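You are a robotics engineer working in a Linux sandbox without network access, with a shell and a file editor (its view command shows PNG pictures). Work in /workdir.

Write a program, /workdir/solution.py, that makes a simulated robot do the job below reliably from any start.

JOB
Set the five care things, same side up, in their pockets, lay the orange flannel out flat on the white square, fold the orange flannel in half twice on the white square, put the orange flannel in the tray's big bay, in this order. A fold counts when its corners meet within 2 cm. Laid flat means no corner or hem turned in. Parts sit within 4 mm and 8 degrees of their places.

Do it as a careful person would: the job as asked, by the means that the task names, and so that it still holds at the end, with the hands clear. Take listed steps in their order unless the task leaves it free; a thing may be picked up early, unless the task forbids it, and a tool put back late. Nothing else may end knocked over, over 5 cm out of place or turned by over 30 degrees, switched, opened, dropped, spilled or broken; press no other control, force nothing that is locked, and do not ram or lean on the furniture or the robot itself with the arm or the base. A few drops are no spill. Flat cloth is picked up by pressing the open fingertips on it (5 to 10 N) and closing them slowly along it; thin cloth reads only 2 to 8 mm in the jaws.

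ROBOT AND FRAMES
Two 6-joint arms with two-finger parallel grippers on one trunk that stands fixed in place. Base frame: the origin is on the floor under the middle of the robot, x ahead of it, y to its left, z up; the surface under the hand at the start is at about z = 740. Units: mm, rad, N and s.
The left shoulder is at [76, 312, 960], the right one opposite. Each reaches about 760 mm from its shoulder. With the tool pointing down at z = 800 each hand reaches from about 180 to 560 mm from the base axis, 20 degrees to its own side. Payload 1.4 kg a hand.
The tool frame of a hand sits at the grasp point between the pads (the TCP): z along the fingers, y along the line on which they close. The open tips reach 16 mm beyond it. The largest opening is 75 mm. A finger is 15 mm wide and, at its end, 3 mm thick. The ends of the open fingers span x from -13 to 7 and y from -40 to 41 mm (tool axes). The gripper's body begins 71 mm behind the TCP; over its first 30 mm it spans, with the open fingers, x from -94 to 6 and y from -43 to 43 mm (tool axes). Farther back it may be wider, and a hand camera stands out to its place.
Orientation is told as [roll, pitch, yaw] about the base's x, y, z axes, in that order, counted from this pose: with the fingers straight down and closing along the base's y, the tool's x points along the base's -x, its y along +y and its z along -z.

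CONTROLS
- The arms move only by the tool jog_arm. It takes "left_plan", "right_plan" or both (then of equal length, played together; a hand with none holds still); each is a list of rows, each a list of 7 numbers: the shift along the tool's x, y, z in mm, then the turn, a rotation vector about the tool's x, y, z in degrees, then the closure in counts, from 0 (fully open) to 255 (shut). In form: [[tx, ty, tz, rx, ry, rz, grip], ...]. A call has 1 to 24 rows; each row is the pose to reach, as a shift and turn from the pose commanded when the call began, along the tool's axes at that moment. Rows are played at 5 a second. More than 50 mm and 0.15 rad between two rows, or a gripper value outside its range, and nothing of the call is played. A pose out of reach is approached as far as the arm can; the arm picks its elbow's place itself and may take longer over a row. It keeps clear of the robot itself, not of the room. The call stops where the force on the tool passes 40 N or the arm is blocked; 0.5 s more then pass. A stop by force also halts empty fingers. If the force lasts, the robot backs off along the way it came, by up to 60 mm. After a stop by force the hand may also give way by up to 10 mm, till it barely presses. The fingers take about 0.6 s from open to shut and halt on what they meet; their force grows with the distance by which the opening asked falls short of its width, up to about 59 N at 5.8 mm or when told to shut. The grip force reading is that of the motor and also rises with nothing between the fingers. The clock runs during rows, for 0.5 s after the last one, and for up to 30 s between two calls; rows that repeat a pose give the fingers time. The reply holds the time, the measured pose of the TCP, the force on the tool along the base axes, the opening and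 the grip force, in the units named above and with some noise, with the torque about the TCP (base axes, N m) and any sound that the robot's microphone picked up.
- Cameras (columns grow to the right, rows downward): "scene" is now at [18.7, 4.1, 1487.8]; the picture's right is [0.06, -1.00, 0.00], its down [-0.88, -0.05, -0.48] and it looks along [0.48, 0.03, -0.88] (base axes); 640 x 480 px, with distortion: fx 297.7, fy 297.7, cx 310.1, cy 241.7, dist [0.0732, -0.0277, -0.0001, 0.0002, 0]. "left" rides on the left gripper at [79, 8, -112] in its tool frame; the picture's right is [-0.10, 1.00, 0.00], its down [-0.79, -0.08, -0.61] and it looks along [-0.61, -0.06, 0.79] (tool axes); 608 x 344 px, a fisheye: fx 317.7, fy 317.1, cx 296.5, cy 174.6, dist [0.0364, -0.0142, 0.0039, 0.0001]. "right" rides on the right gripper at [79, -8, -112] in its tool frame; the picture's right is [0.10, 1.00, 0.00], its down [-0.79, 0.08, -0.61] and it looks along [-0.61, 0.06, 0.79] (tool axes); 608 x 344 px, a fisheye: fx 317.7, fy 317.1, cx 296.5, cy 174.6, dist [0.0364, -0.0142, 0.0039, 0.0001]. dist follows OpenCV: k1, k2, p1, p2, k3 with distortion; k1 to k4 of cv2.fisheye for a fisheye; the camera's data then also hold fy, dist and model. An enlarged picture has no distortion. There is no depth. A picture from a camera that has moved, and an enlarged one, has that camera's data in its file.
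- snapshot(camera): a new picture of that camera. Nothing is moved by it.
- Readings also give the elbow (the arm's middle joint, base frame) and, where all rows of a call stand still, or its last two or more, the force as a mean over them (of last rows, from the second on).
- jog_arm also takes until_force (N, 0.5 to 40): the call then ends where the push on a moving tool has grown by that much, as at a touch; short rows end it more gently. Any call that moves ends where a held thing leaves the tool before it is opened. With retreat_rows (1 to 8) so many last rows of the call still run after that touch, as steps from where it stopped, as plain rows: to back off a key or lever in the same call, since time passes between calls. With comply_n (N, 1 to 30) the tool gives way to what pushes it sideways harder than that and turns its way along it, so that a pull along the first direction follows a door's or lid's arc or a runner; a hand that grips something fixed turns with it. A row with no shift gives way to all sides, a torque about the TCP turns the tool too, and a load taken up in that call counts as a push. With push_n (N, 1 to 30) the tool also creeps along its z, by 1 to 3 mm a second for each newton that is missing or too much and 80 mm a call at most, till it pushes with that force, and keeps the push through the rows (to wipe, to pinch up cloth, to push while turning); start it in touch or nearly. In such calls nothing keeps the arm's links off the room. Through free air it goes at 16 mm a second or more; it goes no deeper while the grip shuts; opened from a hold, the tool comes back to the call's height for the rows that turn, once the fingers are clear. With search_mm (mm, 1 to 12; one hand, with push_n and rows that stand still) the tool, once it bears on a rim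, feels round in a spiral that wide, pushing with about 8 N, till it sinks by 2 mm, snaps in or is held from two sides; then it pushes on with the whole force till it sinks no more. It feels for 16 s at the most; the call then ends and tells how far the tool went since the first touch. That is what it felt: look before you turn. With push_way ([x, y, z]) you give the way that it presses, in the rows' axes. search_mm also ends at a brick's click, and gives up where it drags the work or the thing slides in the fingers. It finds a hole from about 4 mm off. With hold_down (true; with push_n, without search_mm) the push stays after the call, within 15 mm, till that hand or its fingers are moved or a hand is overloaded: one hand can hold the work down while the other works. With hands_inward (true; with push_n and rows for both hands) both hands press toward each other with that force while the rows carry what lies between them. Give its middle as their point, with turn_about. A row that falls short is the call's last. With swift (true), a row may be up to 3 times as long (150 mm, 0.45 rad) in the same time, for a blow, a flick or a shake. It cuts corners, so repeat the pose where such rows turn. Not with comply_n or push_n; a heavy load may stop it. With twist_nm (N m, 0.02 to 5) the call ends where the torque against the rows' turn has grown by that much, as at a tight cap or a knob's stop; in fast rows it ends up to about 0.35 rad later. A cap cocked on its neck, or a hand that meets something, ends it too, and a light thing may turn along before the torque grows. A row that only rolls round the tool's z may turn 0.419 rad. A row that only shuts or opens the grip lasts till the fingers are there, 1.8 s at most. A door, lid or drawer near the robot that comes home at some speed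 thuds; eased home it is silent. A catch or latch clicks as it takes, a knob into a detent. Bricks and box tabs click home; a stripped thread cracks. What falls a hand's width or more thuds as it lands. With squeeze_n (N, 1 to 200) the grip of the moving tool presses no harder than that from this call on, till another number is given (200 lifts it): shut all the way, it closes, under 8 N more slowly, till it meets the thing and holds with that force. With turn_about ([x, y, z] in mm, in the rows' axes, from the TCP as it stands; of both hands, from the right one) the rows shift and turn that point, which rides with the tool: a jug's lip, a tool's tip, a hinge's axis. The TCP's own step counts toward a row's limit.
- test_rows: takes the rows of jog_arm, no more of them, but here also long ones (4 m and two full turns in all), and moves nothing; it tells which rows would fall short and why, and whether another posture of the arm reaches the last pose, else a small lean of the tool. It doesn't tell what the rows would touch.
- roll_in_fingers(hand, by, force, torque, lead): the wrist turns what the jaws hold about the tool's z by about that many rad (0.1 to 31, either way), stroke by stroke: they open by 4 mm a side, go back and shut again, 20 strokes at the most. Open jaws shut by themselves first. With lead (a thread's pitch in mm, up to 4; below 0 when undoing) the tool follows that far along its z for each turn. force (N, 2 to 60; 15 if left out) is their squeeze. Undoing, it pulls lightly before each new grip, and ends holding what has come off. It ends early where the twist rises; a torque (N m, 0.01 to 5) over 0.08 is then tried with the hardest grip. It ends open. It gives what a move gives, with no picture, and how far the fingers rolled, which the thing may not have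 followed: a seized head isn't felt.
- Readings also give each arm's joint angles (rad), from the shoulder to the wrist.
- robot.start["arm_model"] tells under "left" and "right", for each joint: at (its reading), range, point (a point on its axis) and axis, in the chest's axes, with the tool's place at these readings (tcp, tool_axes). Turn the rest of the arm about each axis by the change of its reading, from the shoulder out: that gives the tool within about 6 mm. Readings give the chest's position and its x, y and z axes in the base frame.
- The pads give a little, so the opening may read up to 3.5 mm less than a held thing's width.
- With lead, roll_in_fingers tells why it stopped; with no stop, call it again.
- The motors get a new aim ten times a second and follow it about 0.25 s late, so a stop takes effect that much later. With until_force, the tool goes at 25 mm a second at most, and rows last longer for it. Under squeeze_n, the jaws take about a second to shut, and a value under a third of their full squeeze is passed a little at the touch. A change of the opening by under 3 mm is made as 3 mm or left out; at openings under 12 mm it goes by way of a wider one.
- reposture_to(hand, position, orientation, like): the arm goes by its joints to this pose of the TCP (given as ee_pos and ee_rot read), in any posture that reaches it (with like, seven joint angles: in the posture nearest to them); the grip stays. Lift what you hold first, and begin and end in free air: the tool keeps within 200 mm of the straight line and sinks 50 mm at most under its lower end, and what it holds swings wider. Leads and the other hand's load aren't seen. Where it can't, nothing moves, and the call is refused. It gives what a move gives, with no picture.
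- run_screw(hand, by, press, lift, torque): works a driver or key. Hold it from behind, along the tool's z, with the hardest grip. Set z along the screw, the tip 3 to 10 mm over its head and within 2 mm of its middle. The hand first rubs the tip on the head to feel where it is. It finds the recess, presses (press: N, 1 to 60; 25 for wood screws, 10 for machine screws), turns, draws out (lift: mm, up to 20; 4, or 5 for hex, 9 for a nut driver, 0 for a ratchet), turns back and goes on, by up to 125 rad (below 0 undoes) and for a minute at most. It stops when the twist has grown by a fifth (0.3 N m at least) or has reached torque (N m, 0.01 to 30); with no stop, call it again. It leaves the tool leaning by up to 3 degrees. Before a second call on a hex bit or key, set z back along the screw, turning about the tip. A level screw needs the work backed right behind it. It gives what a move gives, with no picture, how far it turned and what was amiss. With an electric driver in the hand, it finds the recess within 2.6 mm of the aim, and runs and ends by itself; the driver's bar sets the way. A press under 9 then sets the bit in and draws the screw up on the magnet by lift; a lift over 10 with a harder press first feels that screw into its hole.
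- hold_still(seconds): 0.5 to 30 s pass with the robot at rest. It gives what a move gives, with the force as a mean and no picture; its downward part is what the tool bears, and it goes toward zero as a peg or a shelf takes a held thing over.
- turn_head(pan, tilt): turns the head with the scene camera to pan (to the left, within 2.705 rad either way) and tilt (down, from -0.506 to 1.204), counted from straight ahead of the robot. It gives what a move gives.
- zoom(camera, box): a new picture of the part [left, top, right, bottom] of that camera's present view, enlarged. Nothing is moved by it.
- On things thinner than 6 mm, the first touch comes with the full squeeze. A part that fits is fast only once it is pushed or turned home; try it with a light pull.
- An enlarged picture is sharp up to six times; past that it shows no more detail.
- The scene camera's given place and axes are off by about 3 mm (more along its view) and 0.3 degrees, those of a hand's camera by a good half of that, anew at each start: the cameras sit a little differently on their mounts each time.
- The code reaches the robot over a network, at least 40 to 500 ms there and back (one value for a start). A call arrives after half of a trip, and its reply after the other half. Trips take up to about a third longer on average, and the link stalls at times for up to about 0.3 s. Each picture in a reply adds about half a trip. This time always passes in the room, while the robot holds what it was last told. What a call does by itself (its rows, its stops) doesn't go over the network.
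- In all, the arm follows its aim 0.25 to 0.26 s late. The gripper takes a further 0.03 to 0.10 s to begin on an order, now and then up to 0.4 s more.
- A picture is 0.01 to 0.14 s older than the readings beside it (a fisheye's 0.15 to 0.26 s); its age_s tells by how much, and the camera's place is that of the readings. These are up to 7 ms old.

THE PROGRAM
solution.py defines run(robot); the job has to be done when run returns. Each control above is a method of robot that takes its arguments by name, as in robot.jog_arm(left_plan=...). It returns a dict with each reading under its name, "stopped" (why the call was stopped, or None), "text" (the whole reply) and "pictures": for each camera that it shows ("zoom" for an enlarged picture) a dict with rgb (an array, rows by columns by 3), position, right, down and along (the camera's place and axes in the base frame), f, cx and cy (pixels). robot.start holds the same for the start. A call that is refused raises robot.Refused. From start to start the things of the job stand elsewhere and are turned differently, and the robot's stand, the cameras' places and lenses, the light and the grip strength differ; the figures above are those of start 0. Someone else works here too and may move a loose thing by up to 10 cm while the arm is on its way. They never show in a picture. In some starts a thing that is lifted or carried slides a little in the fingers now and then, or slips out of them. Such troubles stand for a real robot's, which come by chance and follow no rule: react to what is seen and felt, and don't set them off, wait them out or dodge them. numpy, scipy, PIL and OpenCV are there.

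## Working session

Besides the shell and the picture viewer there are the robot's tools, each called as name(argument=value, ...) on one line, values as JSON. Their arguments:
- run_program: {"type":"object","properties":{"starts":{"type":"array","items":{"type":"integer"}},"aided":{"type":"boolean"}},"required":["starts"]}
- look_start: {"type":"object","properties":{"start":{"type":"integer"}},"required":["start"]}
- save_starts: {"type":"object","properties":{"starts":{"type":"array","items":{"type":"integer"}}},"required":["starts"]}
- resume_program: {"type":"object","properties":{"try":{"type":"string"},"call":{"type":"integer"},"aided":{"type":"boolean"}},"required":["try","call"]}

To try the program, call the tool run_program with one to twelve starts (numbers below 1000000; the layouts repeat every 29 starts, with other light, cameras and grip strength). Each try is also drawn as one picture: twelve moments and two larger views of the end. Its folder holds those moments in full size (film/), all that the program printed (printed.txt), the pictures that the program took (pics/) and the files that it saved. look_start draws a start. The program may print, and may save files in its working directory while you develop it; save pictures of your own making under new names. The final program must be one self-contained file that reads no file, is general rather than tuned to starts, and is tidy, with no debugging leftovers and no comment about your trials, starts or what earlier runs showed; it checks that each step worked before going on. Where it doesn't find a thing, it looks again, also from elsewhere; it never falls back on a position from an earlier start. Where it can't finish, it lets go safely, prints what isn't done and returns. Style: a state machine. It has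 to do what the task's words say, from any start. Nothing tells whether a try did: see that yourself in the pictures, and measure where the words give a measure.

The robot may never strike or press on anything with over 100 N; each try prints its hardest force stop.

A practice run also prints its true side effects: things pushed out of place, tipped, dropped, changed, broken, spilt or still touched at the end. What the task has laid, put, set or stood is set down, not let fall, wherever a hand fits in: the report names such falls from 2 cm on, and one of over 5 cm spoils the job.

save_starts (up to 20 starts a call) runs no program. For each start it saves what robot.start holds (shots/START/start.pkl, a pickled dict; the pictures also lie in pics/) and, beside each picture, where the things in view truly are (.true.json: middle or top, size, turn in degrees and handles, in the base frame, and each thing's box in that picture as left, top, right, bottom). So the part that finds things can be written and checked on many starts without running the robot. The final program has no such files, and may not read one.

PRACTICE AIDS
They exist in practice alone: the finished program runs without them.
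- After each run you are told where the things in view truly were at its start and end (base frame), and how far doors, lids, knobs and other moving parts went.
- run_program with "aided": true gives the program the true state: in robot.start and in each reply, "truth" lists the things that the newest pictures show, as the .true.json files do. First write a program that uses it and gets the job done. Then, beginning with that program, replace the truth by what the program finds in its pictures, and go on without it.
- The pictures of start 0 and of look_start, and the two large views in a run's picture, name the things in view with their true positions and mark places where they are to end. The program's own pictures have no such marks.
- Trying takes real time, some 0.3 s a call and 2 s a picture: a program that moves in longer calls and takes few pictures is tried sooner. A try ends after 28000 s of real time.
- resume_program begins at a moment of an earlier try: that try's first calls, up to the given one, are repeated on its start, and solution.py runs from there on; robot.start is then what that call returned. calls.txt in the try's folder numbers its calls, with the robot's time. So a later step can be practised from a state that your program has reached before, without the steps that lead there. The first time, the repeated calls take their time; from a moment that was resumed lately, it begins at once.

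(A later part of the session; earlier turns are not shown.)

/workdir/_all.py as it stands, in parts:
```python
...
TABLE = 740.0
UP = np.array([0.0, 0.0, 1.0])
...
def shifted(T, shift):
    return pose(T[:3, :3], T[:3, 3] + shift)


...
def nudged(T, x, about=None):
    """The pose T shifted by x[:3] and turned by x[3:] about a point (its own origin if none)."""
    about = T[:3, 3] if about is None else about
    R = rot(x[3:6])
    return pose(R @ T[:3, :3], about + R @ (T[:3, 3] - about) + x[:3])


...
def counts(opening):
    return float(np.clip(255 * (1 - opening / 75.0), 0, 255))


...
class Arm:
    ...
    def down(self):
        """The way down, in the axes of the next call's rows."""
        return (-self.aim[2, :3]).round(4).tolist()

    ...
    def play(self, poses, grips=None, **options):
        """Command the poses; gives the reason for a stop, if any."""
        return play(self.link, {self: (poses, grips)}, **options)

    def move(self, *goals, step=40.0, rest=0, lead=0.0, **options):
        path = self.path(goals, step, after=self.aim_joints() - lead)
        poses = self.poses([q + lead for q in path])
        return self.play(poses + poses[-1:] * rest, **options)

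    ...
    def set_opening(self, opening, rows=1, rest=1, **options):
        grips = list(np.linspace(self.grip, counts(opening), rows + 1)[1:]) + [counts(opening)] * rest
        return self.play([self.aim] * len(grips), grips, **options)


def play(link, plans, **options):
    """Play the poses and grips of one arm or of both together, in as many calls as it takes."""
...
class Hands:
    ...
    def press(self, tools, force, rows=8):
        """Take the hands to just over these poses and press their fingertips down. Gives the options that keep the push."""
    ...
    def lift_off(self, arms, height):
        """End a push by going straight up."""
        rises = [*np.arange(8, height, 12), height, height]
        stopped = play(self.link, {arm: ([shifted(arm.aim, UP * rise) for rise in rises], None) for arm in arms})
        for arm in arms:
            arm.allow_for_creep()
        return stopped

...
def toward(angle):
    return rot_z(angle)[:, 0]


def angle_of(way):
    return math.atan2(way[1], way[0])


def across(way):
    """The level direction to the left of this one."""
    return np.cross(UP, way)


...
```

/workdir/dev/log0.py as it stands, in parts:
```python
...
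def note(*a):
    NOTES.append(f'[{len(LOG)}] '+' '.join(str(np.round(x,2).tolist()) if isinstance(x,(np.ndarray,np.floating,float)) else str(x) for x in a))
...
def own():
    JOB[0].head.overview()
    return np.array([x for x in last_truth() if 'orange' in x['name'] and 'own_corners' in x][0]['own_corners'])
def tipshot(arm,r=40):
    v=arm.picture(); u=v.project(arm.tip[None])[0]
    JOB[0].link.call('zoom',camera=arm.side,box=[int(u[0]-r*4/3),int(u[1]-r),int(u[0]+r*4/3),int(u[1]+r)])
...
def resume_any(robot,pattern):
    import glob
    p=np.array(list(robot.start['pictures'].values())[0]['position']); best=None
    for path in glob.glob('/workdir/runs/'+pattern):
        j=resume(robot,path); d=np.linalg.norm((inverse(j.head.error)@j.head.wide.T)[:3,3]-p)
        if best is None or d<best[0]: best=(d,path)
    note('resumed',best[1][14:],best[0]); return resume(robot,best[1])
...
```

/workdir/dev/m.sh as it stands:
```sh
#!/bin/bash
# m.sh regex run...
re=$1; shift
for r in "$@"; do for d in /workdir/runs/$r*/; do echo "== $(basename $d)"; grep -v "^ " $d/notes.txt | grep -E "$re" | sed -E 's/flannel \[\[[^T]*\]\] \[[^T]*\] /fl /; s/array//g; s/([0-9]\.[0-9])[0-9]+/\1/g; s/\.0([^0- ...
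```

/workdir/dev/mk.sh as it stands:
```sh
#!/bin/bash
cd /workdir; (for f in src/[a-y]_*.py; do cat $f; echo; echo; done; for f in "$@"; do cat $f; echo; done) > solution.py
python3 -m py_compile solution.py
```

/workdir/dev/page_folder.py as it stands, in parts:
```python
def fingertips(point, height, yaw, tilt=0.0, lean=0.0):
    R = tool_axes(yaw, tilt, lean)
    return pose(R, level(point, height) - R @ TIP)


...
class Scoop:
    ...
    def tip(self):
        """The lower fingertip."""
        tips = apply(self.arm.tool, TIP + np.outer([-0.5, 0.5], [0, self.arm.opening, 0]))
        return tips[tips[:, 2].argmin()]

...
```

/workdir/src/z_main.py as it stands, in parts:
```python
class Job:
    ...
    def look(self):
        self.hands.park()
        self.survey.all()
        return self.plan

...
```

View /workdir/v/o.png

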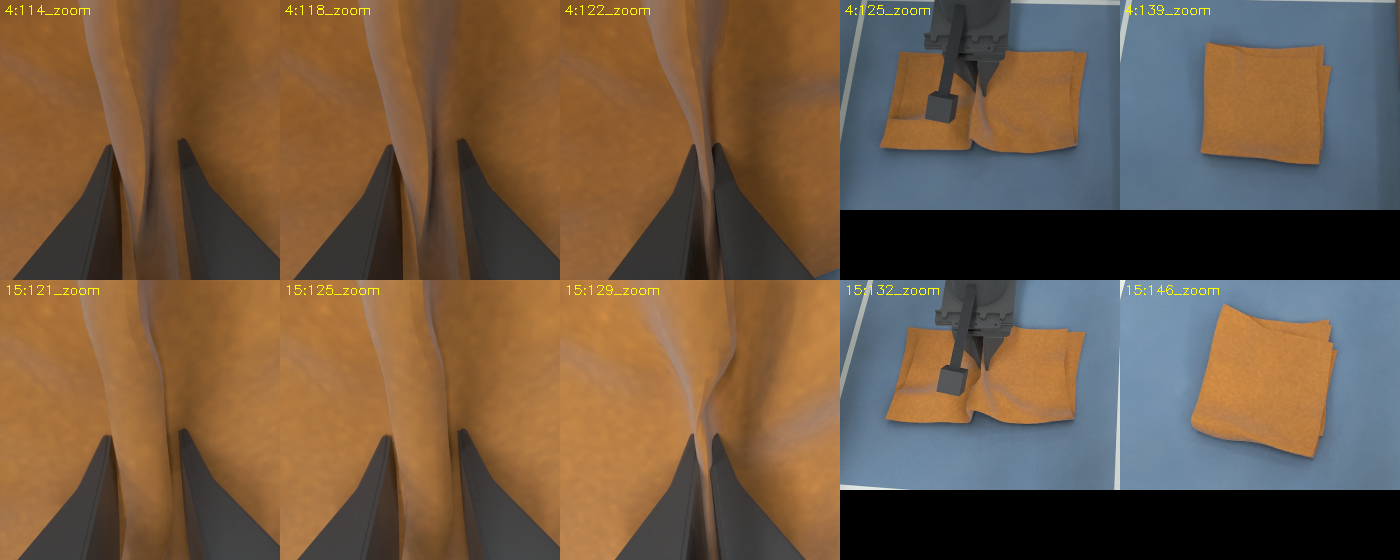

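```bash
cd /workdir && cat > dev/c2.py <<'E'
def gather(self,arm,T,way,force,stop):
    H=self.hands
    H.press({arm:T},force,14); self.floor[arm]=arm.tip[2]-TABLE
    for _ in range(2):
        roll = np.clip(arm.torque @ way / 16, -0.04, 0.04)
        arm.play([nudged(arm.aim, [0, 0, 0, *(way * roll)], arm.tip)] * 3)
    b=own()
    for _ in range(4):
        n=1+int((arm.opening-stop)/3.8); g=[*np.linspace(counts(arm.opening),counts(stop),n+1)[1:],counts(stop),counts(stop)]
        stopped=arm.play([arm.aim]*len(g),g,squeeze_n=200)
        if not stopped: break
        arm.play([arm.aim] * 4, [counts(arm.opening)] * 4, push_n=force, push_way=arm.down())
    return b
@guarded
def run(robot):
    j=resume_any(robot,'095_*/ck_f1.pkl'); f=j.folder; H=j.hands; arm=H.left
    fl=f.look(); c=fl.corners; yaw=angle_of(c[2:].sum(0)-c[:2].sum(0))-math.pi/2; way=toward(yaw)
    for gape,side in ((44,0),(44,6),(44,-6),(51,0),(51,6),(51,-6)):
        arm.grip=counts(gape); T=fingertips(fl.middle+across(way)*side+way*15,0,yaw)
        b=gather(f,arm,T,way,10,0)
        d=lambda:((own()-b)@across(way)*[1,1,-1,-1]).round()
        o=arm.opening; d1=d(); low=arm.tool
        H.lift_off([arm],30); note('g',gape,side,o,arm.opening,d1,d(),(b@across(way)-fl.middle@across(way)).round()); tipshot(arm,70)
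        arm.move(shifted(low,UP*3),step=8,rest=1); arm.play([arm.aim]*5,push_n=8,push_way=arm.down()); arm.set_opening(gape+4,10,2); H.lift_off([arm],30)
E
dev/mk.sh dev/log0.py src/z_main.py dev/c2.py
```

```text
(no output)
```

resume_program(try="095_start4", call=79, aided=true)

```text
start 4: the program ran to its end; ended at 336 s after 96 calls; force stops 0; side effects: none; picture: runs/115_start4/film.png
truly, at the start (base frame, mm): wooden care tray middle [354.0, -139.0, 751.0], turned 3.0 degrees; small wax tin middle [333.0, 392.0, 753.0], turned 168.0 degrees; crepe eraser middle [528.0, -440.0, 754.0], turned -10.0 degrees; small wax tin middle [594.0, -219.0, 753.0], turned 47.0 degrees; cream jar middle [470.0, 468.0, 764.0], turned 61.0 degrees; welt brush middle [637.0, 397.0, 758.0], turned 140.0 degrees; orange flannel middle [491.0, 135.0, 749.0], its own corners [[398.0, 49.0, 741.0], [533.0, -20.0, 743.0], [588.0, 222.0, 741.0], [446.0, 286.0, 741.0]], 57% lying open; white square top [347.0, 130.0, 740.0], turned -90.0 degrees; tray's big bay top [288.0, -142.0, 745.0], turned 3.0 degrees
truly, at the end (base frame, mm): wooden care tray middle [354.0, -139.0, 751.0], turned 3.0 degrees; small wax tin middle [333.0, 392.0, 753.0], turned 168.0 degrees; crepe eraser middle [528.0, -440.0, 754.0], turned -10.0 degrees; small wax tin middle [594.0, -219.0, 753.0], turned 47.0 degrees; cream jar middle [470.0, 468.0, 764.0], turned 61.0 degrees; welt brush middle [637.0, 397.0, 758.0], turned 140.0 degrees; orange flannel middle [374.0, 157.0, 744.0], its own corners [[438.0, 32.0, 741.0], [431.0, 33.0, 743.0], [448.0, 255.0, 741.0], [435.0, 284.0, 741.0]], 51% lying open; white square top [347.0, 130.0, 740.0], turned -90.0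 degrees; tray's big bay top [288.0, -142.0, 745.0], turned 3.0 degrees
```

resume_program(try="095_start15", call=81, aided=true)

```text
start 15: the program ran to its end; ended at 408 s after 96 calls; force stops 0; side effects: flannel is still touched; picture: runs/116_start15/film.png
truly, at the start (base frame, mm): wooden care tray middle [622.0, -261.0, 751.0], turned 1.0 degrees; small wax tin middle [664.0, 293.0, 753.0], turned 147.0 degrees; crepe eraser middle [370.0, -285.0, 754.0], turned 175.0 degrees; small wax tin middle [589.0, -452.0, 753.0], turned -141.0 degrees; cream jar middle [394.0, 445.0, 764.0], turned 52.0 degrees; welt brush middle [529.0, 436.0, 758.0], turned -124.0 degrees; orange flannel middle [541.0, 135.0, 749.0], its own corners [[448.0, 49.0, 741.0], [583.0, -20.0, 743.0], [638.0, 222.0, 741.0], [496.0, 286.0, 741.0]], 57% lying open; white square top [397.0, 130.0, 740.0], turned -90.0 degrees; tray's big bay top [556.0, -262.0, 745.0], turned 1.0 degrees
truly, at the end (base frame, mm): wooden care tray middle [622.0, -261.0, 751.0], turned 1.0 degrees; small wax tin middle [664.0, 293.0, 753.0], turned 147.0 degrees; crepe eraser middle [370.0, -285.0, 754.0], turned 175.0 degrees; small wax tin middle [589.0, -452.0, 753.0], turned -141.0 degrees; cream jar middle [394.0, 445.0, 764.0], turned 52.0 degrees; welt brush middle [529.0, 436.0, 758.0], turned -124.0 degrees; orange flannel middle [377.0, 122.0, 745.0], its own corners [[457.0, -2.0, 742.0], [454.0, 52.0, 749.0], [433.0, 215.0, 743.0], [435.0, 242.0, 741.0]], 49% lying open; white square top [397.0, 130.0, 740.0], turned -90.0 degrees; tray's big bay top [556.0, -262.0, 745.0], turned 1.0 degrees
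```

```bash
cd /workdir; dev/m.sh '\] g |Tr' 115 116
```

```text
== 115_start4
[13] g 44 0 2 2 [6,24,25,5] [4,22,30,5] [-127,-124,132,128]
[28] g 44 6 3.1 3.1 [28,27,17,16] [27,27,22,21] [-124,-118,115,133]
[43] g 44 -6 4.1 3.7 [19,20,15,16] [21,23,21,21] [-111,-106,116,136]
[60] g 51 0 3.1 3.1 [17,18,18,10] [23,24,27,14] [-107,-105,113,133]
[75] g 51 6 4.4 4.1 [19,20,35,16] [26,25,41,20] [-106,-102,110,140]
[90] g 51 -6 3.1 3.1 [22,24,18,12] [29,31,21,16] [-102,-102,100,145]
== 116_start15
[11] g 44 0 2 2 [6,21,20,5] [4,20,25,5] [-140,-129,128,122]
[26] g 44 6 4.8 3.4 [17,13,17,20] [17,12,23,27] [-142,-114,107,118]
[41] g 44 -6 3.7 2 [3,10,10,2] [-1,6,13,2] [-142,-119,106,113]
[56] g 51 0 8.8 8.5 [19,12,16,20] [18,13,21,26] [-145,-112,100,115]
[73] g 51 6 2.4 2.4 [18,31,14,11] [14,29,18,11] [-146,-117,92,103]
[90] g 51 -6 2.4 2.4 [16,19,19,9] [10,21,18,8] [-137,-91,93,111]
```

```bash
cd /workdir && wc -l src/*.py dev/*.py | tail -60 && cat src/l_folder.py
```

```text
    40 dev/data.py
    26 dev/dry.py
     7 dev/e10.py
     4 dev/e11.py
    22 dev/e12.py
    20 dev/e2.py
    19 dev/e3.py
    27 dev/e4.py
    21 dev/e5.py
    20 dev/e6.py
    12 dev/e7.py
    12 dev/e8.py
    12 dev/e9.py
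    25 dev/exp_head.py
     2 dev/fake.py
    20 dev/handfit.py
    12 dev/l1.py
     7 dev/l2.py
    11 dev/l3.py
    10 dev/l4.py
    16 dev/l5.py
     4 dev/l6.py
    10 dev/l7.py
    95 dev/log0.py
   557 dev/logger.py
     1 dev/main.py
    18 dev/multi.py
   188 dev/old_folder.py
    63 dev/old_kin.py
   389 dev/page_folder.py
     6 dev/peek.py
   199 dev/pinch2_folder.py
    22 dev/plan_all.py
    13 dev/rot.py
    19 dev/shape.py
    15 dev/show.py
    15 dev/show2.py
   342 dev/spin_folder.py
    10 dev/t1.py
    22 dev/t10.py
    26 dev/t11.py
    17 dev/t12.py
    24 dev/t13.py
    26 dev/t14.py
    21 dev/t2.py
    17 dev/t3.py
    40 dev/t4.py
    47 dev/t5.py
    17 dev/t6.py
    30 dev/t7.py
     3 dev/t8.py
     9 dev/t9.py
   317 dev/tent_folder.py
    27 dev/things.py
    11 dev/trace.py
    20 dev/util.py
     8 dev/walls.py
     8 dev/x1.py
   223 dev/zip_folder.py
  5894 total
def fingertips(point, height, yaw, tilt=0.0, lean=0.0):
    R = tool_axes(yaw, tilt, lean)
    return pose(R, level(point, height) - R @ TIP)


def hands_apart(one, other):
    """The gap between two shut hands at these poses."""
    return np.linalg.norm(apply(one, hand_points(5))[:, None] - apply(other, hand_points(5)), axis=-1).min()


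TOW = ((175, 122), (145, 105), (118, 93), (90, 78), (60, 57), (30, 32), (0, 6))


class Scoop:
    """A hand that holds the flannel's edge flat, with one finger under it and one on it.

    heading: the way the fingers point; side: 1 with the hand's camera to the right of that, else -1."""

    DIP, GAPE = 0.5, 22.0

    def __init__(self, arm, heading, side):
        self.arm, self.heading, self.side, self.floor = arm, heading, side, 0.0
        self.way = toward(heading)

    def pose(self, point, height, dip=DIP, opening=3.0, turn=0.0):
        """The tool's pose with the fingers pointing down by the dip and the lower tip over the point."""
        heading = self.heading + turn
        return fingertips(point + toward(heading) * math.sin(dip) * opening / 2, self.floor + height + math.cos(dip) * opening / 2,
                          heading + self.side * math.pi / 2, 0, self.side * (dip - math.pi / 2))

    def rolled(self, point, height, dip, roll, turn):
        """The pose of the shut jaws, rolled about the fingers."""
        tool = self.pose(point, height, dip, turn=turn)
        R = tool[:3, :3] @ rot_z(roll)
        return pose(R, apply(tool, TIP) - R @ TIP)

    def flattest(self, point, height, dip):
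        """The pose at this dip, or at a steeper one if the arm's reach demands that."""
        tools = [self.pose(point, height, steeper) for steeper in np.arange(dip, 1.1, 0.04)]
        return next((tool for tool in tools if self.arm.comfortable(tool, 0.5)), tools[0])

    @property
    def tip(self):
        """The lower fingertip."""
        tips = apply(self.arm.tool, TIP + np.outer([-0.5, 0.5], [0, self.arm.opening, 0]))
        return tips[tips[:, 2].argmin()]

    def jaws(self, opening, height, dip=DIP):
        """Poses and grips that open or shut the jaws while the lower finger stays where it is."""
        arm, gaps = self.arm, np.linspace(self.arm.opening, opening, 6)[[1, 2, 3, 4, 5, 5, 5]]
        heights = np.linspace(self.tip[2] - TABLE - self.floor, height, 4)[[1, 2, 3, 3, 3, 3, 3]]
        poses = [arm.kin.forward(arm.need_joints(self.pose(level(self.tip), h, dip, max(3.0, gap)))) for h, gap in zip(heights, gaps)]
        return poses, [counts(gap) for gap in gaps]

    def touch_down(self, hands, point, gape):
        """Set the lower fingertip on the table."""
        self.arm.grip = counts(gape)
        hands.press({self.arm: self.pose(point, 0, opening=gape)}, 2)
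        self.floor = self.tip[2] - TABLE

    def slide(self, *points):
        """Slide the lower fingertip along the table."""
        arm = self.arm
        stopped = arm.move(*[self.pose(point, 0, opening=arm.opening) for point in points], step=4, rest=2, push_n=2, push_way=arm.down())
        way = toward(self.heading)  #D
        note('slid', stopped, self.floor, (self.tip - points[-1]) @ way, (self.tip - points[-1]) @ across(way), arm.force)  #D
        if FILM and arm.sign < 0: tipshot(arm, 60)  #D
        if stopped:
            raise Trouble(stopped)

    def opening_in(self, edge):
        """The place near a point of the flannel's edge at which that stands highest off the table, and the height."""
        view, way = self.arm.picture(), toward(self.heading)
        spots, heights = np.arange(-36, 37.0), np.arange(-14, 26, 0.5)
        orange = np.float32(tints(view)[..., 0] - tints(view)[..., 1])
        for _ in range(2):
            wall = edge + spots[:, None, None] * across(way) + heights[:, None] * UP
            profile = heights[(from_above(view, orange, wall) > 0.9).argmax(1)]
            ray = edge + UP * np.percentile(profile, 20) - view.T[:3, 3]
            edge = edge + way * ((view.T[:3, 3] + ray * (TABLE - view.T[2, 3]) / ray[2] - edge) @ way)
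        room = np.convolve(profile, np.ones(11) / 11, "same")
        best = np.where(np.abs(spots) < 17, room, -np.inf).argmax()
        note('opening', spots[best], room[best], profile[::4])  #D
        if FILM: tipshot(self.arm, 60)  #D
        return edge + across(way) * spots[best], room[best]

    def clamp(self, height, layers):
        """Shut the jaws at this height."""
        arm = self.arm
        for _ in range(4):
            stopped = arm.play(*self.jaws(0, height), squeeze_n=200)
            note('clamped', arm.opening, stopped)  #D
            if not stopped and arm.opening < layers + 2.2:
                break
            if not stopped:
                arm.play(*self.jaws(self.GAPE, height))
        if FILM: tipshot(arm, 60) if arm.sign < 0 else 0  #D
        if arm.opening < layers - 0.5:
            raise Trouble("the flannel's edge is not between the fingers")


class Folder:
    """Spreads the flannel and folds it."""

    PINCH_FORCE, HANG, SLANT = 10, 145.0, 0.0

    def __init__(self, hands, head):
        self.hands, self.head, self.table = hands, head, hands.table
        self.left, self.right = hands.arms
        square = self.table.square
        yaw, middle = wrap(yaw_of(square), math.pi / 2), square[:3, 3]
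        self.place = flat_pose(*(middle[:2] + np.clip([380, 130] - middle[:2], -18, 18)), yaw)
        self.crease = level([np.clip(330, middle[0] - 120, middle[0]), self.place[1, 3]])
        self.floor = {arm: 0.0 for arm in hands.arms}

    def look(self):
        """The flannel from above."""
        rough = Flannel(self.head.overview(), 4.0)
        low, high = rough.outline.min(0) - 25, rough.outline.max(0) + 25
        flannel = Flannel(self.head.close_up([level([x, y]) for x in (low[0], high[0]) for y in (low[1], high[1])]))
        note('flannel', flannel.corners[:, :2].round(), [round(flannel.slack(p)) for p in ([0,1],[1,2],[2,3],[3,0],[0,2],[1,3])], round(flannel.area ** 0.5), true_cloth())  #D
        return flannel

    def clear(self, arm, tool, opening):
        """Whether the arm reaches the pose, clear of the robot, and with the hand clear of all but the table and the flannel."""
        q = arm.easy_joints(tool, 0.56)
        if q is None or np.linalg.norm(np.maximum(arm.kin.chain(q)[1][3, ::2] - [PLATFORM_EDGE, PLATFORM_TOP], 0)) < 58:
            return False
        return self.table.clearance(np.maximum(apply(tool, hand_points(opening, 46)), [0, -np.inf, TABLE + 12]), "cloth") > 3

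    def stroke(self, arm, start, end, other=None):
        """The plainest way to draw the flannel from one point to another with the fingertips, clear of the other
        hand's stroke; None if there is none."""
        options = itertools.product((0, 0.4, -0.4, 0.9, -0.9, 1.4, -1.4), np.arange(-0.3, 0.8, 0.1))
        for roll, tilt in sorted(options, key=lambda option: abs(option[0]) / 3 + abs(option[1])):
            yaw = arm.bearing((start + end) / 2) + roll
            if all(self.clear(arm, fingertips(point, height, yaw, tilt), 5) for point in (start, end) for height in (0, 50)):
                drag = Drag(arm, fingertips(start, 0, yaw, tilt), end - start, 5.0)
                if other is None or min(hands_apart(shifted(drag.tool, drag.shift * s), shifted(other.tool, other.shift * s))
                                        for s in (0, 1)) > 50:
                    return drag
        return None

    def strokes(self, starts, ends):
        """Strokes of the right and the left hand, to be made together; None if they can't be."""
        first = self.stroke(self.right, starts[0], ends[0])
        second = first and self.stroke(self.left, starts[1], ends[1], first)
        return second and [first, second]

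    def on_its_place(self, flannel):
        return np.linalg.norm(flannel.middle - self.place[:3, 3]) < 24 and abs(flannel.turn - yaw_of(self.place)) < 0.14

    def draw_to_place(self, flannel):
        """Draw a corner at either side toward its place on the square: those that have to lead."""
        starts = flannel.corners - flannel.outward * 24
        ends = apply(self.place, Flannel.CORNERS * (Flannel.SIDE - 24 * math.sqrt(2)))
        need = ((ends - starts) * flannel.outward).sum(1)
        right, left = need[:2].argmax(), 2 + need[2:].argmax()
        drags = self.strokes(starts[[right, left]], ends[[right, left]])
        single = self.stroke(self.right, starts[right], ends[right]) or self.stroke(self.left, starts[left], ends[left])
        note('spread', right, left, drags is not None)  #D
        if not drags and not single:
            raise Trouble("the flannel is out of reach")
        self.hands.draw(drags or [single], 4)

    def stretch(self, flannel):
        """Draw apart the two corners between which there is most slack."""
        corners = flannel.corners
        for pair in sorted(([0, 2], [1, 3], [0, 1], [3, 2], [0, 3], [1, 2]), key=flannel.slack, reverse=True):
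            starts = (corners - flannel.outward * 18)[pair]
            way = unit(corners[pair[1]] - corners[pair[0]]) * (flannel.slack(pair) + 13)
            for share in (0.5, 0.1, 0.9):
                drags = self.strokes(starts, starts + np.outer([-share, 1 - share], way))
                if drags:
                    note('stretch', pair, flannel.slack(pair), share)  #D
                    return self.hands.draw(drags, 4)
        raise Trouble("the flannel is out of reach")

    def check_hold(self, *arms):
        for arm in arms:
            if not 1.0 < arm.opening < 12:
                raise Trouble(f"the flannel is not in the {arm.side} hand")

    def pinch(self, tools):
        """Press the open fingertips on the flannel at these poses, close them together and lift a little."""
        for arm, tool in tools.items():
            self.hands.press({arm: tool}, self.PINCH_FORCE)
            self.floor[arm] = arm.tip[2] - TABLE
        for _ in range(4):
            rows = 1 + int(max(arm.opening for arm in tools) / 3.8)
            grips = {arm: [*np.linspace(counts(arm.opening), 255, rows + 1)[1:], 255, 255] for arm in tools}
            stopped = play(self.hands.link, {arm: ([arm.aim] * (rows + 2), grips[arm]) for arm in tools}, squeeze_n=200)
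            note('pinched', *[arm.opening for arm in tools], stopped)  #D
            if not stopped:
                break
            for arm in tools:
                arm.play([arm.aim] * 4, [counts(arm.opening)] * 4, push_n=self.PINCH_FORCE, push_way=arm.down())
        self.hands.lift_off(tools, 25)
        self.check_hold(*tools)

    def holding(self, arm, point, height, yaw, tilt, lean=0.0):
        """A hand's pose on the ridge. It leans as told, or by more if its reach demands that."""
        tools = [fingertips(point, height + self.floor[arm], yaw, tilt, lean + math.copysign(more, lean))
                 for more in np.arange(0, 0.6, 0.04)]
        return next((tool for tool in tools if arm.comfortable(tool)), tools[0])

    def carry(self, stations, step, rest):
        stopped = self.hands.together({arm: [station[arm] for station in stations] for arm in stations[0]}, step, rest)
        self.check_hold(*stations[0])
        if stopped:
            raise Trouble(stopped)

    def double(self, tilts, yaw, crease, last_yaw, trailing):
        """Lift the pinched ridge till the halves hang together, and tow them down so that it becomes a crease at
        the given place. tilts: each hand's at the first and at the last; the hands head along the ridge."""
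        tips = np.array([level(arm.tip) for arm in tilts])
        middle, span, side = tips.mean(0), np.linalg.norm(tips[0] - tips[-1]) * 1.025, across(toward(last_yaw)) @ trailing
        top = crease + trailing * TOW[0][0]

        def station(point, height, share, lean):
            heading = yaw + (last_yaw - yaw) * share
            return {arm: self.holding(arm, point + toward(heading) * arm.sign * span / 2, height, heading,
                                      first + (last - first) * share, lean * side) for arm, (first, last) in tilts.items()}

        self.carry([station(middle, self.HANG, 0, 0)], 14, 1)
        note('hang', (own() - [0, 0, list(tilts)[0].tip[2]])[:, 2].round(), *[arm.opening for arm in tilts])  #D
        self.carry([station(middle + (top - middle) * s, self.HANG, s, 0.25 * s) for s in np.linspace(0.2, 1, 5)], 14, 4)
        self.carry([station(crease + trailing * run, height, 1, 0.55 - 0.3 * run / TOW[0][0]) for run, height in TOW], 10, 2)
        play(self.hands.link, {arm: ([arm.aim] * 6, [counts(gap) for gap in (8, 15, 22, 30, 30, 30)]) for arm in tilts})
        self.hands.together({arm: [shifted(arm.tool, UP * 52 - trailing * 20)] for arm in tilts}, 10)
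        self.hands.park()

    def side_corners(self, arm, near, far):
        """Where the hand's camera sees the two corners at its side of the flannel."""
        flannel, along = Flannel(arm.picture()), unit(far - near)
        seen = [flannel.corner(corner, sense * along + across(along) * arm.sign) for corner, sense in ((near, -1), (far, 1))]
        note('corners', arm.side, [c is not None and (c - k)[:2].round(1).tolist() for c, k in zip(seen, (near, far))])  #D
        if seen[0] is None or seen[1] is None:
            raise Trouble("the flannel is not where it was")
        return np.array(seen)

    def fold_once(self, flannel):
        """Lift the flannel by both ends of its middle line and lay it down doubled, the crease toward the robot."""
        left, right, corners = self.left, self.right, flannel.corners
        yaw = angle_of(corners[2:].sum(0) - corners[:2].sum(0))
        sides = {right: corners[[0, 1]], left: corners[[3, 2]]}
        insets = {right: toward(yaw) * 15, left: toward(yaw) * -19}
        end = sides[right].mean(0) + insets[right]
        tilts = {right: (right.least_tilt([end, level(end, 135)], yaw, least=0.25) or 0.6, 0.25), left: (-0.1, 0.0)}

        def tools(height):
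            return {arm: fingertips(sides[arm].mean(0) + insets[arm], height, yaw, tilts[arm][0]) for arm in sides}

        left.grip = right.grip = counts(55)
        self.hands.travel(tools(55), 4)
        sides = {arm: self.side_corners(arm, *sides[arm]) for arm in sides}
        self.pinch(tools(0))
        for arm, (near, far) in sides.items():
            way = unit(far - near)
            try:
                near, far = self.side_corners(arm, near + way * 22, far - way * 22)
            except Trouble:
                continue
            note('uneven', (near + far - 2 * arm.tip) @ way, arm.opening)  #D
        self.double(tilts, angle_of(left.tip - right.tip), self.crease, yaw_of(self.place) + math.pi / 2, self.place[:3, 0])

    def swing(self, arm, flannel, place):
        """The poses in which a hand draws its end of the doubled flannel round; None if it doesn't reach them."""
        length = flannel.corners[2:].mean(0) - flannel.corners[:2].mean(0)
        shares = np.linspace(0, 1, 6)
        angles = angle_of(length) + (self.SLANT - angle_of(length)) * shares
        points = [flannel.middle + (place - flannel.middle) * s + toward(angle) * arm.sign * (np.linalg.norm(length) / 2 - 26 + 2 * s)
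                  for s, angle in zip(shares, angles)]
        yaws = (-1.3 if arm is self.left else 1.1) + (angles - angles[-1]) * (0.9 if arm is self.left else 0.7)
        for tilt in np.arange(0, 0.85, 0.05):
            if all(self.clear(arm, fingertips(point, height, yaw, tilt), 5) for point, yaw in zip(points, yaws) for height in (0, 50)):
                note('swing', arm.side, tilt, place)  #D
                return [fingertips(point, 0, yaw, tilt) for point, yaw in zip(points, yaws)]
        return None

    def scoop_at(self, arm, point, way, side):
        """A scoop that can slide under the flannel's edge at the point, as near as may be along the way; None if none can."""
        for turn in (0, 0.1, -0.1, 0.2, -0.2, 0.3, -0.3):
            scoop = Scoop(arm, angle_of(way) + turn, side)
            if all(self.clear(arm, scoop.pose(point + scoop.way * depth + across(way) * aside, height, opening=28), 28)
                   for depth, aside, height in ((-22, 0, 0), (-22, 0, 30), (26, 10, 0), (26, -10, 0))):
                return scoop
        return None

    def strip_place(self):
        """Where on the square the hands have most room for the second fold."""
        middle = self.table.square[:3, 3]
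        places = [level([np.clip(378, middle[0] - 30, middle[0] + 30), middle[1] + aside]) for aside in range(-45, 70, 10)]
        places.sort(key=lambda place: abs(place[1] - 125))
        fitting = [place for place in places if self.scoop_at(self.right, place + [92, -70, 0], toward(math.pi / 2), -1)
                   and self.clear(self.right, Scoop(self.right, math.pi / 2, -1).pose(place + [92, -92, 0], 0, opening=28), 28)]
        return (fitting or places[-1:])[0]

    def turn_strip(self, flannel):
        """Draw both ends of the doubled flannel round till it lies lengthwise, with its hems toward the right hand."""
        place = self.strip_place()
        ways = {arm: self.swing(arm, flannel, place) for arm in self.hands.arms}
        if not all(ways.values()):
            raise Trouble("the flannel is out of reach")
        self.left.grip = self.right.grip = counts(5)
        push = self.hands.press({arm: way[0] for arm, way in ways.items()}, 5, 12)
        self.hands.together({arm: [shifted(tool, UP * (arm.tip[2] - TABLE)) for tool in way[1:]] for arm, way in ways.items()}, 8, 3, **push)
        self.hands.lift_off(ways, 55)
        self.hands.park()

    def bear_on(self, arm, point, way):
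        """Press both open fingertips evenly on the flannel, leaning along the way."""
        arm.grip = counts(56)
        tool = fingertips(point, 0, angle_of(way), 0.65)
        self.hands.travel({arm: shifted(tool, UP * 30)}, 4)
        self.hands.sight(arm, arm.picture(), rough=True)
        self.hands.press({arm: tool}, 3)
        give = way * 8
        arm.play([shifted(arm.aim, -give * s) for s in (0.3, 0.55, 0.75, 0.9, 1, 1, 1, 1, 1, 1)], push_n=14, push_way=arm.down())
        for _ in range(2):
            roll = np.clip(arm.torque @ way / 10, -0.04, 0.04)
            arm.play([nudged(arm.aim, [0, 0, 0, *(way * roll)], arm.tip)] * 3)
            note('level', roll, arm.torque @ way, arm.force, arm.tip - point)  #D

    def page(self, scoop, start, end):
        """The poses in which a clamp goes over in an arch and turns upside down, as far as the arm allows."""
        arm, radius, tools = scoop.arm, np.linalg.norm(end - start) / 2, []
        options = sorted(itertools.product(np.arange(0, 0.6, 0.05), np.arange(0, 1.4, 0.1), (0, 0.1, -0.1, 0.2, -0.2, 0.3, -0.3)),
                         key=lambda option: np.sum((np.array(option) * [2, 1, 2.5]) ** 2))
        for angle in np.arange(1, 13) / 12 * math.pi:
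            reach = radius * (1 - 0.1 * abs(math.sin(2 * angle))) - 6 * math.sin(angle)
            point = (start + end) / 2 - unit(end - start) * reach * math.cos(angle)
            height = 3 + 2.2 * angle + reach * math.sin(angle)
            for steeper, less, turn in options:
                tool = scoop.rolled(point, height, 0.52 - 0.3 * math.sin(angle) + steeper, arm.sign * (angle - less), turn)
                if self.clear(arm, tool, 20) and apply(tool, hand_points(5, 46))[:, 2].min() - TABLE - scoop.floor > min(height - 6, 12):
                    tools.append(tool)
                    if angle > 3 or abs(angle - 1.57) < 0.1: note('page', arm.side, steeper, less, turn)  #D
                    break
            else:
                raise Trouble("the flannel is out of reach")
        return tools

    def fold_again(self, flannel):
        """Clamp both far corners of the doubled flannel and turn that end over, like a page, onto the near end."""
        left, right, corners = self.left, self.right, flannel.corners
        along = unit(corners[1:3].sum(0) - corners[[0, 3]].sum(0))
        way = across(along)
        hem = flannel.reach_from(corners[1] - along * 34, -way)
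        crease = flannel.reach_from(corners[2] - along * 26, way)
        scoops = [self.scoop_at(right, hem, way, -1), self.scoop_at(left, crease, -way, 1)]
        if None in scoops:
            raise Trouble("the flannel is out of reach")
        self.bear_on(left, hem + way * 30, -way)
        shove = level(left.tip) - (hem + way * 30)
        hem, crease = hem + shove, crease + shove
        scoops[0].touch_down(self.hands, hem - scoops[0].way * 20, 28)
        for gap in (43, 36):
            left.set_opening(gap, 4, 2)
            door, height = scoops[0].opening_in(hem)
            if height > 5.5:
                break
        scoops[0].slide(door - scoops[0].way * 8, door + scoops[0].way * 20)
        left.set_opening(51, 3, 1)
        scoops[0].clamp(2, 2)
        self.hands.lift_off([left], 45)
        scoops[1].touch_down(self.hands, crease - scoops[1].way * 18, 24)
        scoops[1].slide(crease + scoops[1].way * 24)
        scoops[1].clamp(2, 2)
        starts, ends = [level(scoop.tip) for scoop in scoops], []
        for scoop, start, far, near in zip(scoops, starts, corners[[1, 2]], corners[[0, 3]]):
            seen = Flannel(scoop.arm.picture()).corner(far + shove, way * scoop.arm.sign + along, 35)
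            flap = (far + shove if seen is None else seen) - start
            note('flap', seen is not None, flap @ along, flap @ way)  #D
            ends.append(near + along * (flap @ along) - way * (flap @ way))
        note('tips', ((own() - starts[0]) @ np.array([along, way]).T).round())  #D
        if FILM: snap(hem + way * 60 - along * 80, 170)  #D
        pages = [self.page(scoop, start, end) for scoop, start, end in zip(scoops, starts, ends)]
        stations = [{right: first, left: second} for first, second in zip(*pages)]
        self.carry(stations[:6], 16, 0)
        if FILM: snap(hem + way * 60 - along * 110, 170)  #D
        self.carry(stations[6:], 12, 3)
        note('held', true_cloth() if own() is not None else 0, *[scoop.arm.tip - end for scoop, end in zip(scoops, ends)])  #D
        if FILM: snap(hem + way * 60 - along * 150, 120)  #D
        play(self.hands.link, {arm: ([shifted(arm.aim, UP * rise) for rise in (2, 4, 6, 7, 7, 7)], [counts(gap) for gap in (8, 14, 20, 22, 22, 22)])
                               for arm in (right, left)})
        self.hands.together({arm: [shifted(arm.tool, way * arm.sign * out + UP * up) for out, up in ((30, 3), (45, 40))]
                             for arm in (right, left)}, 6, 1)
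        self.hands.park()
```

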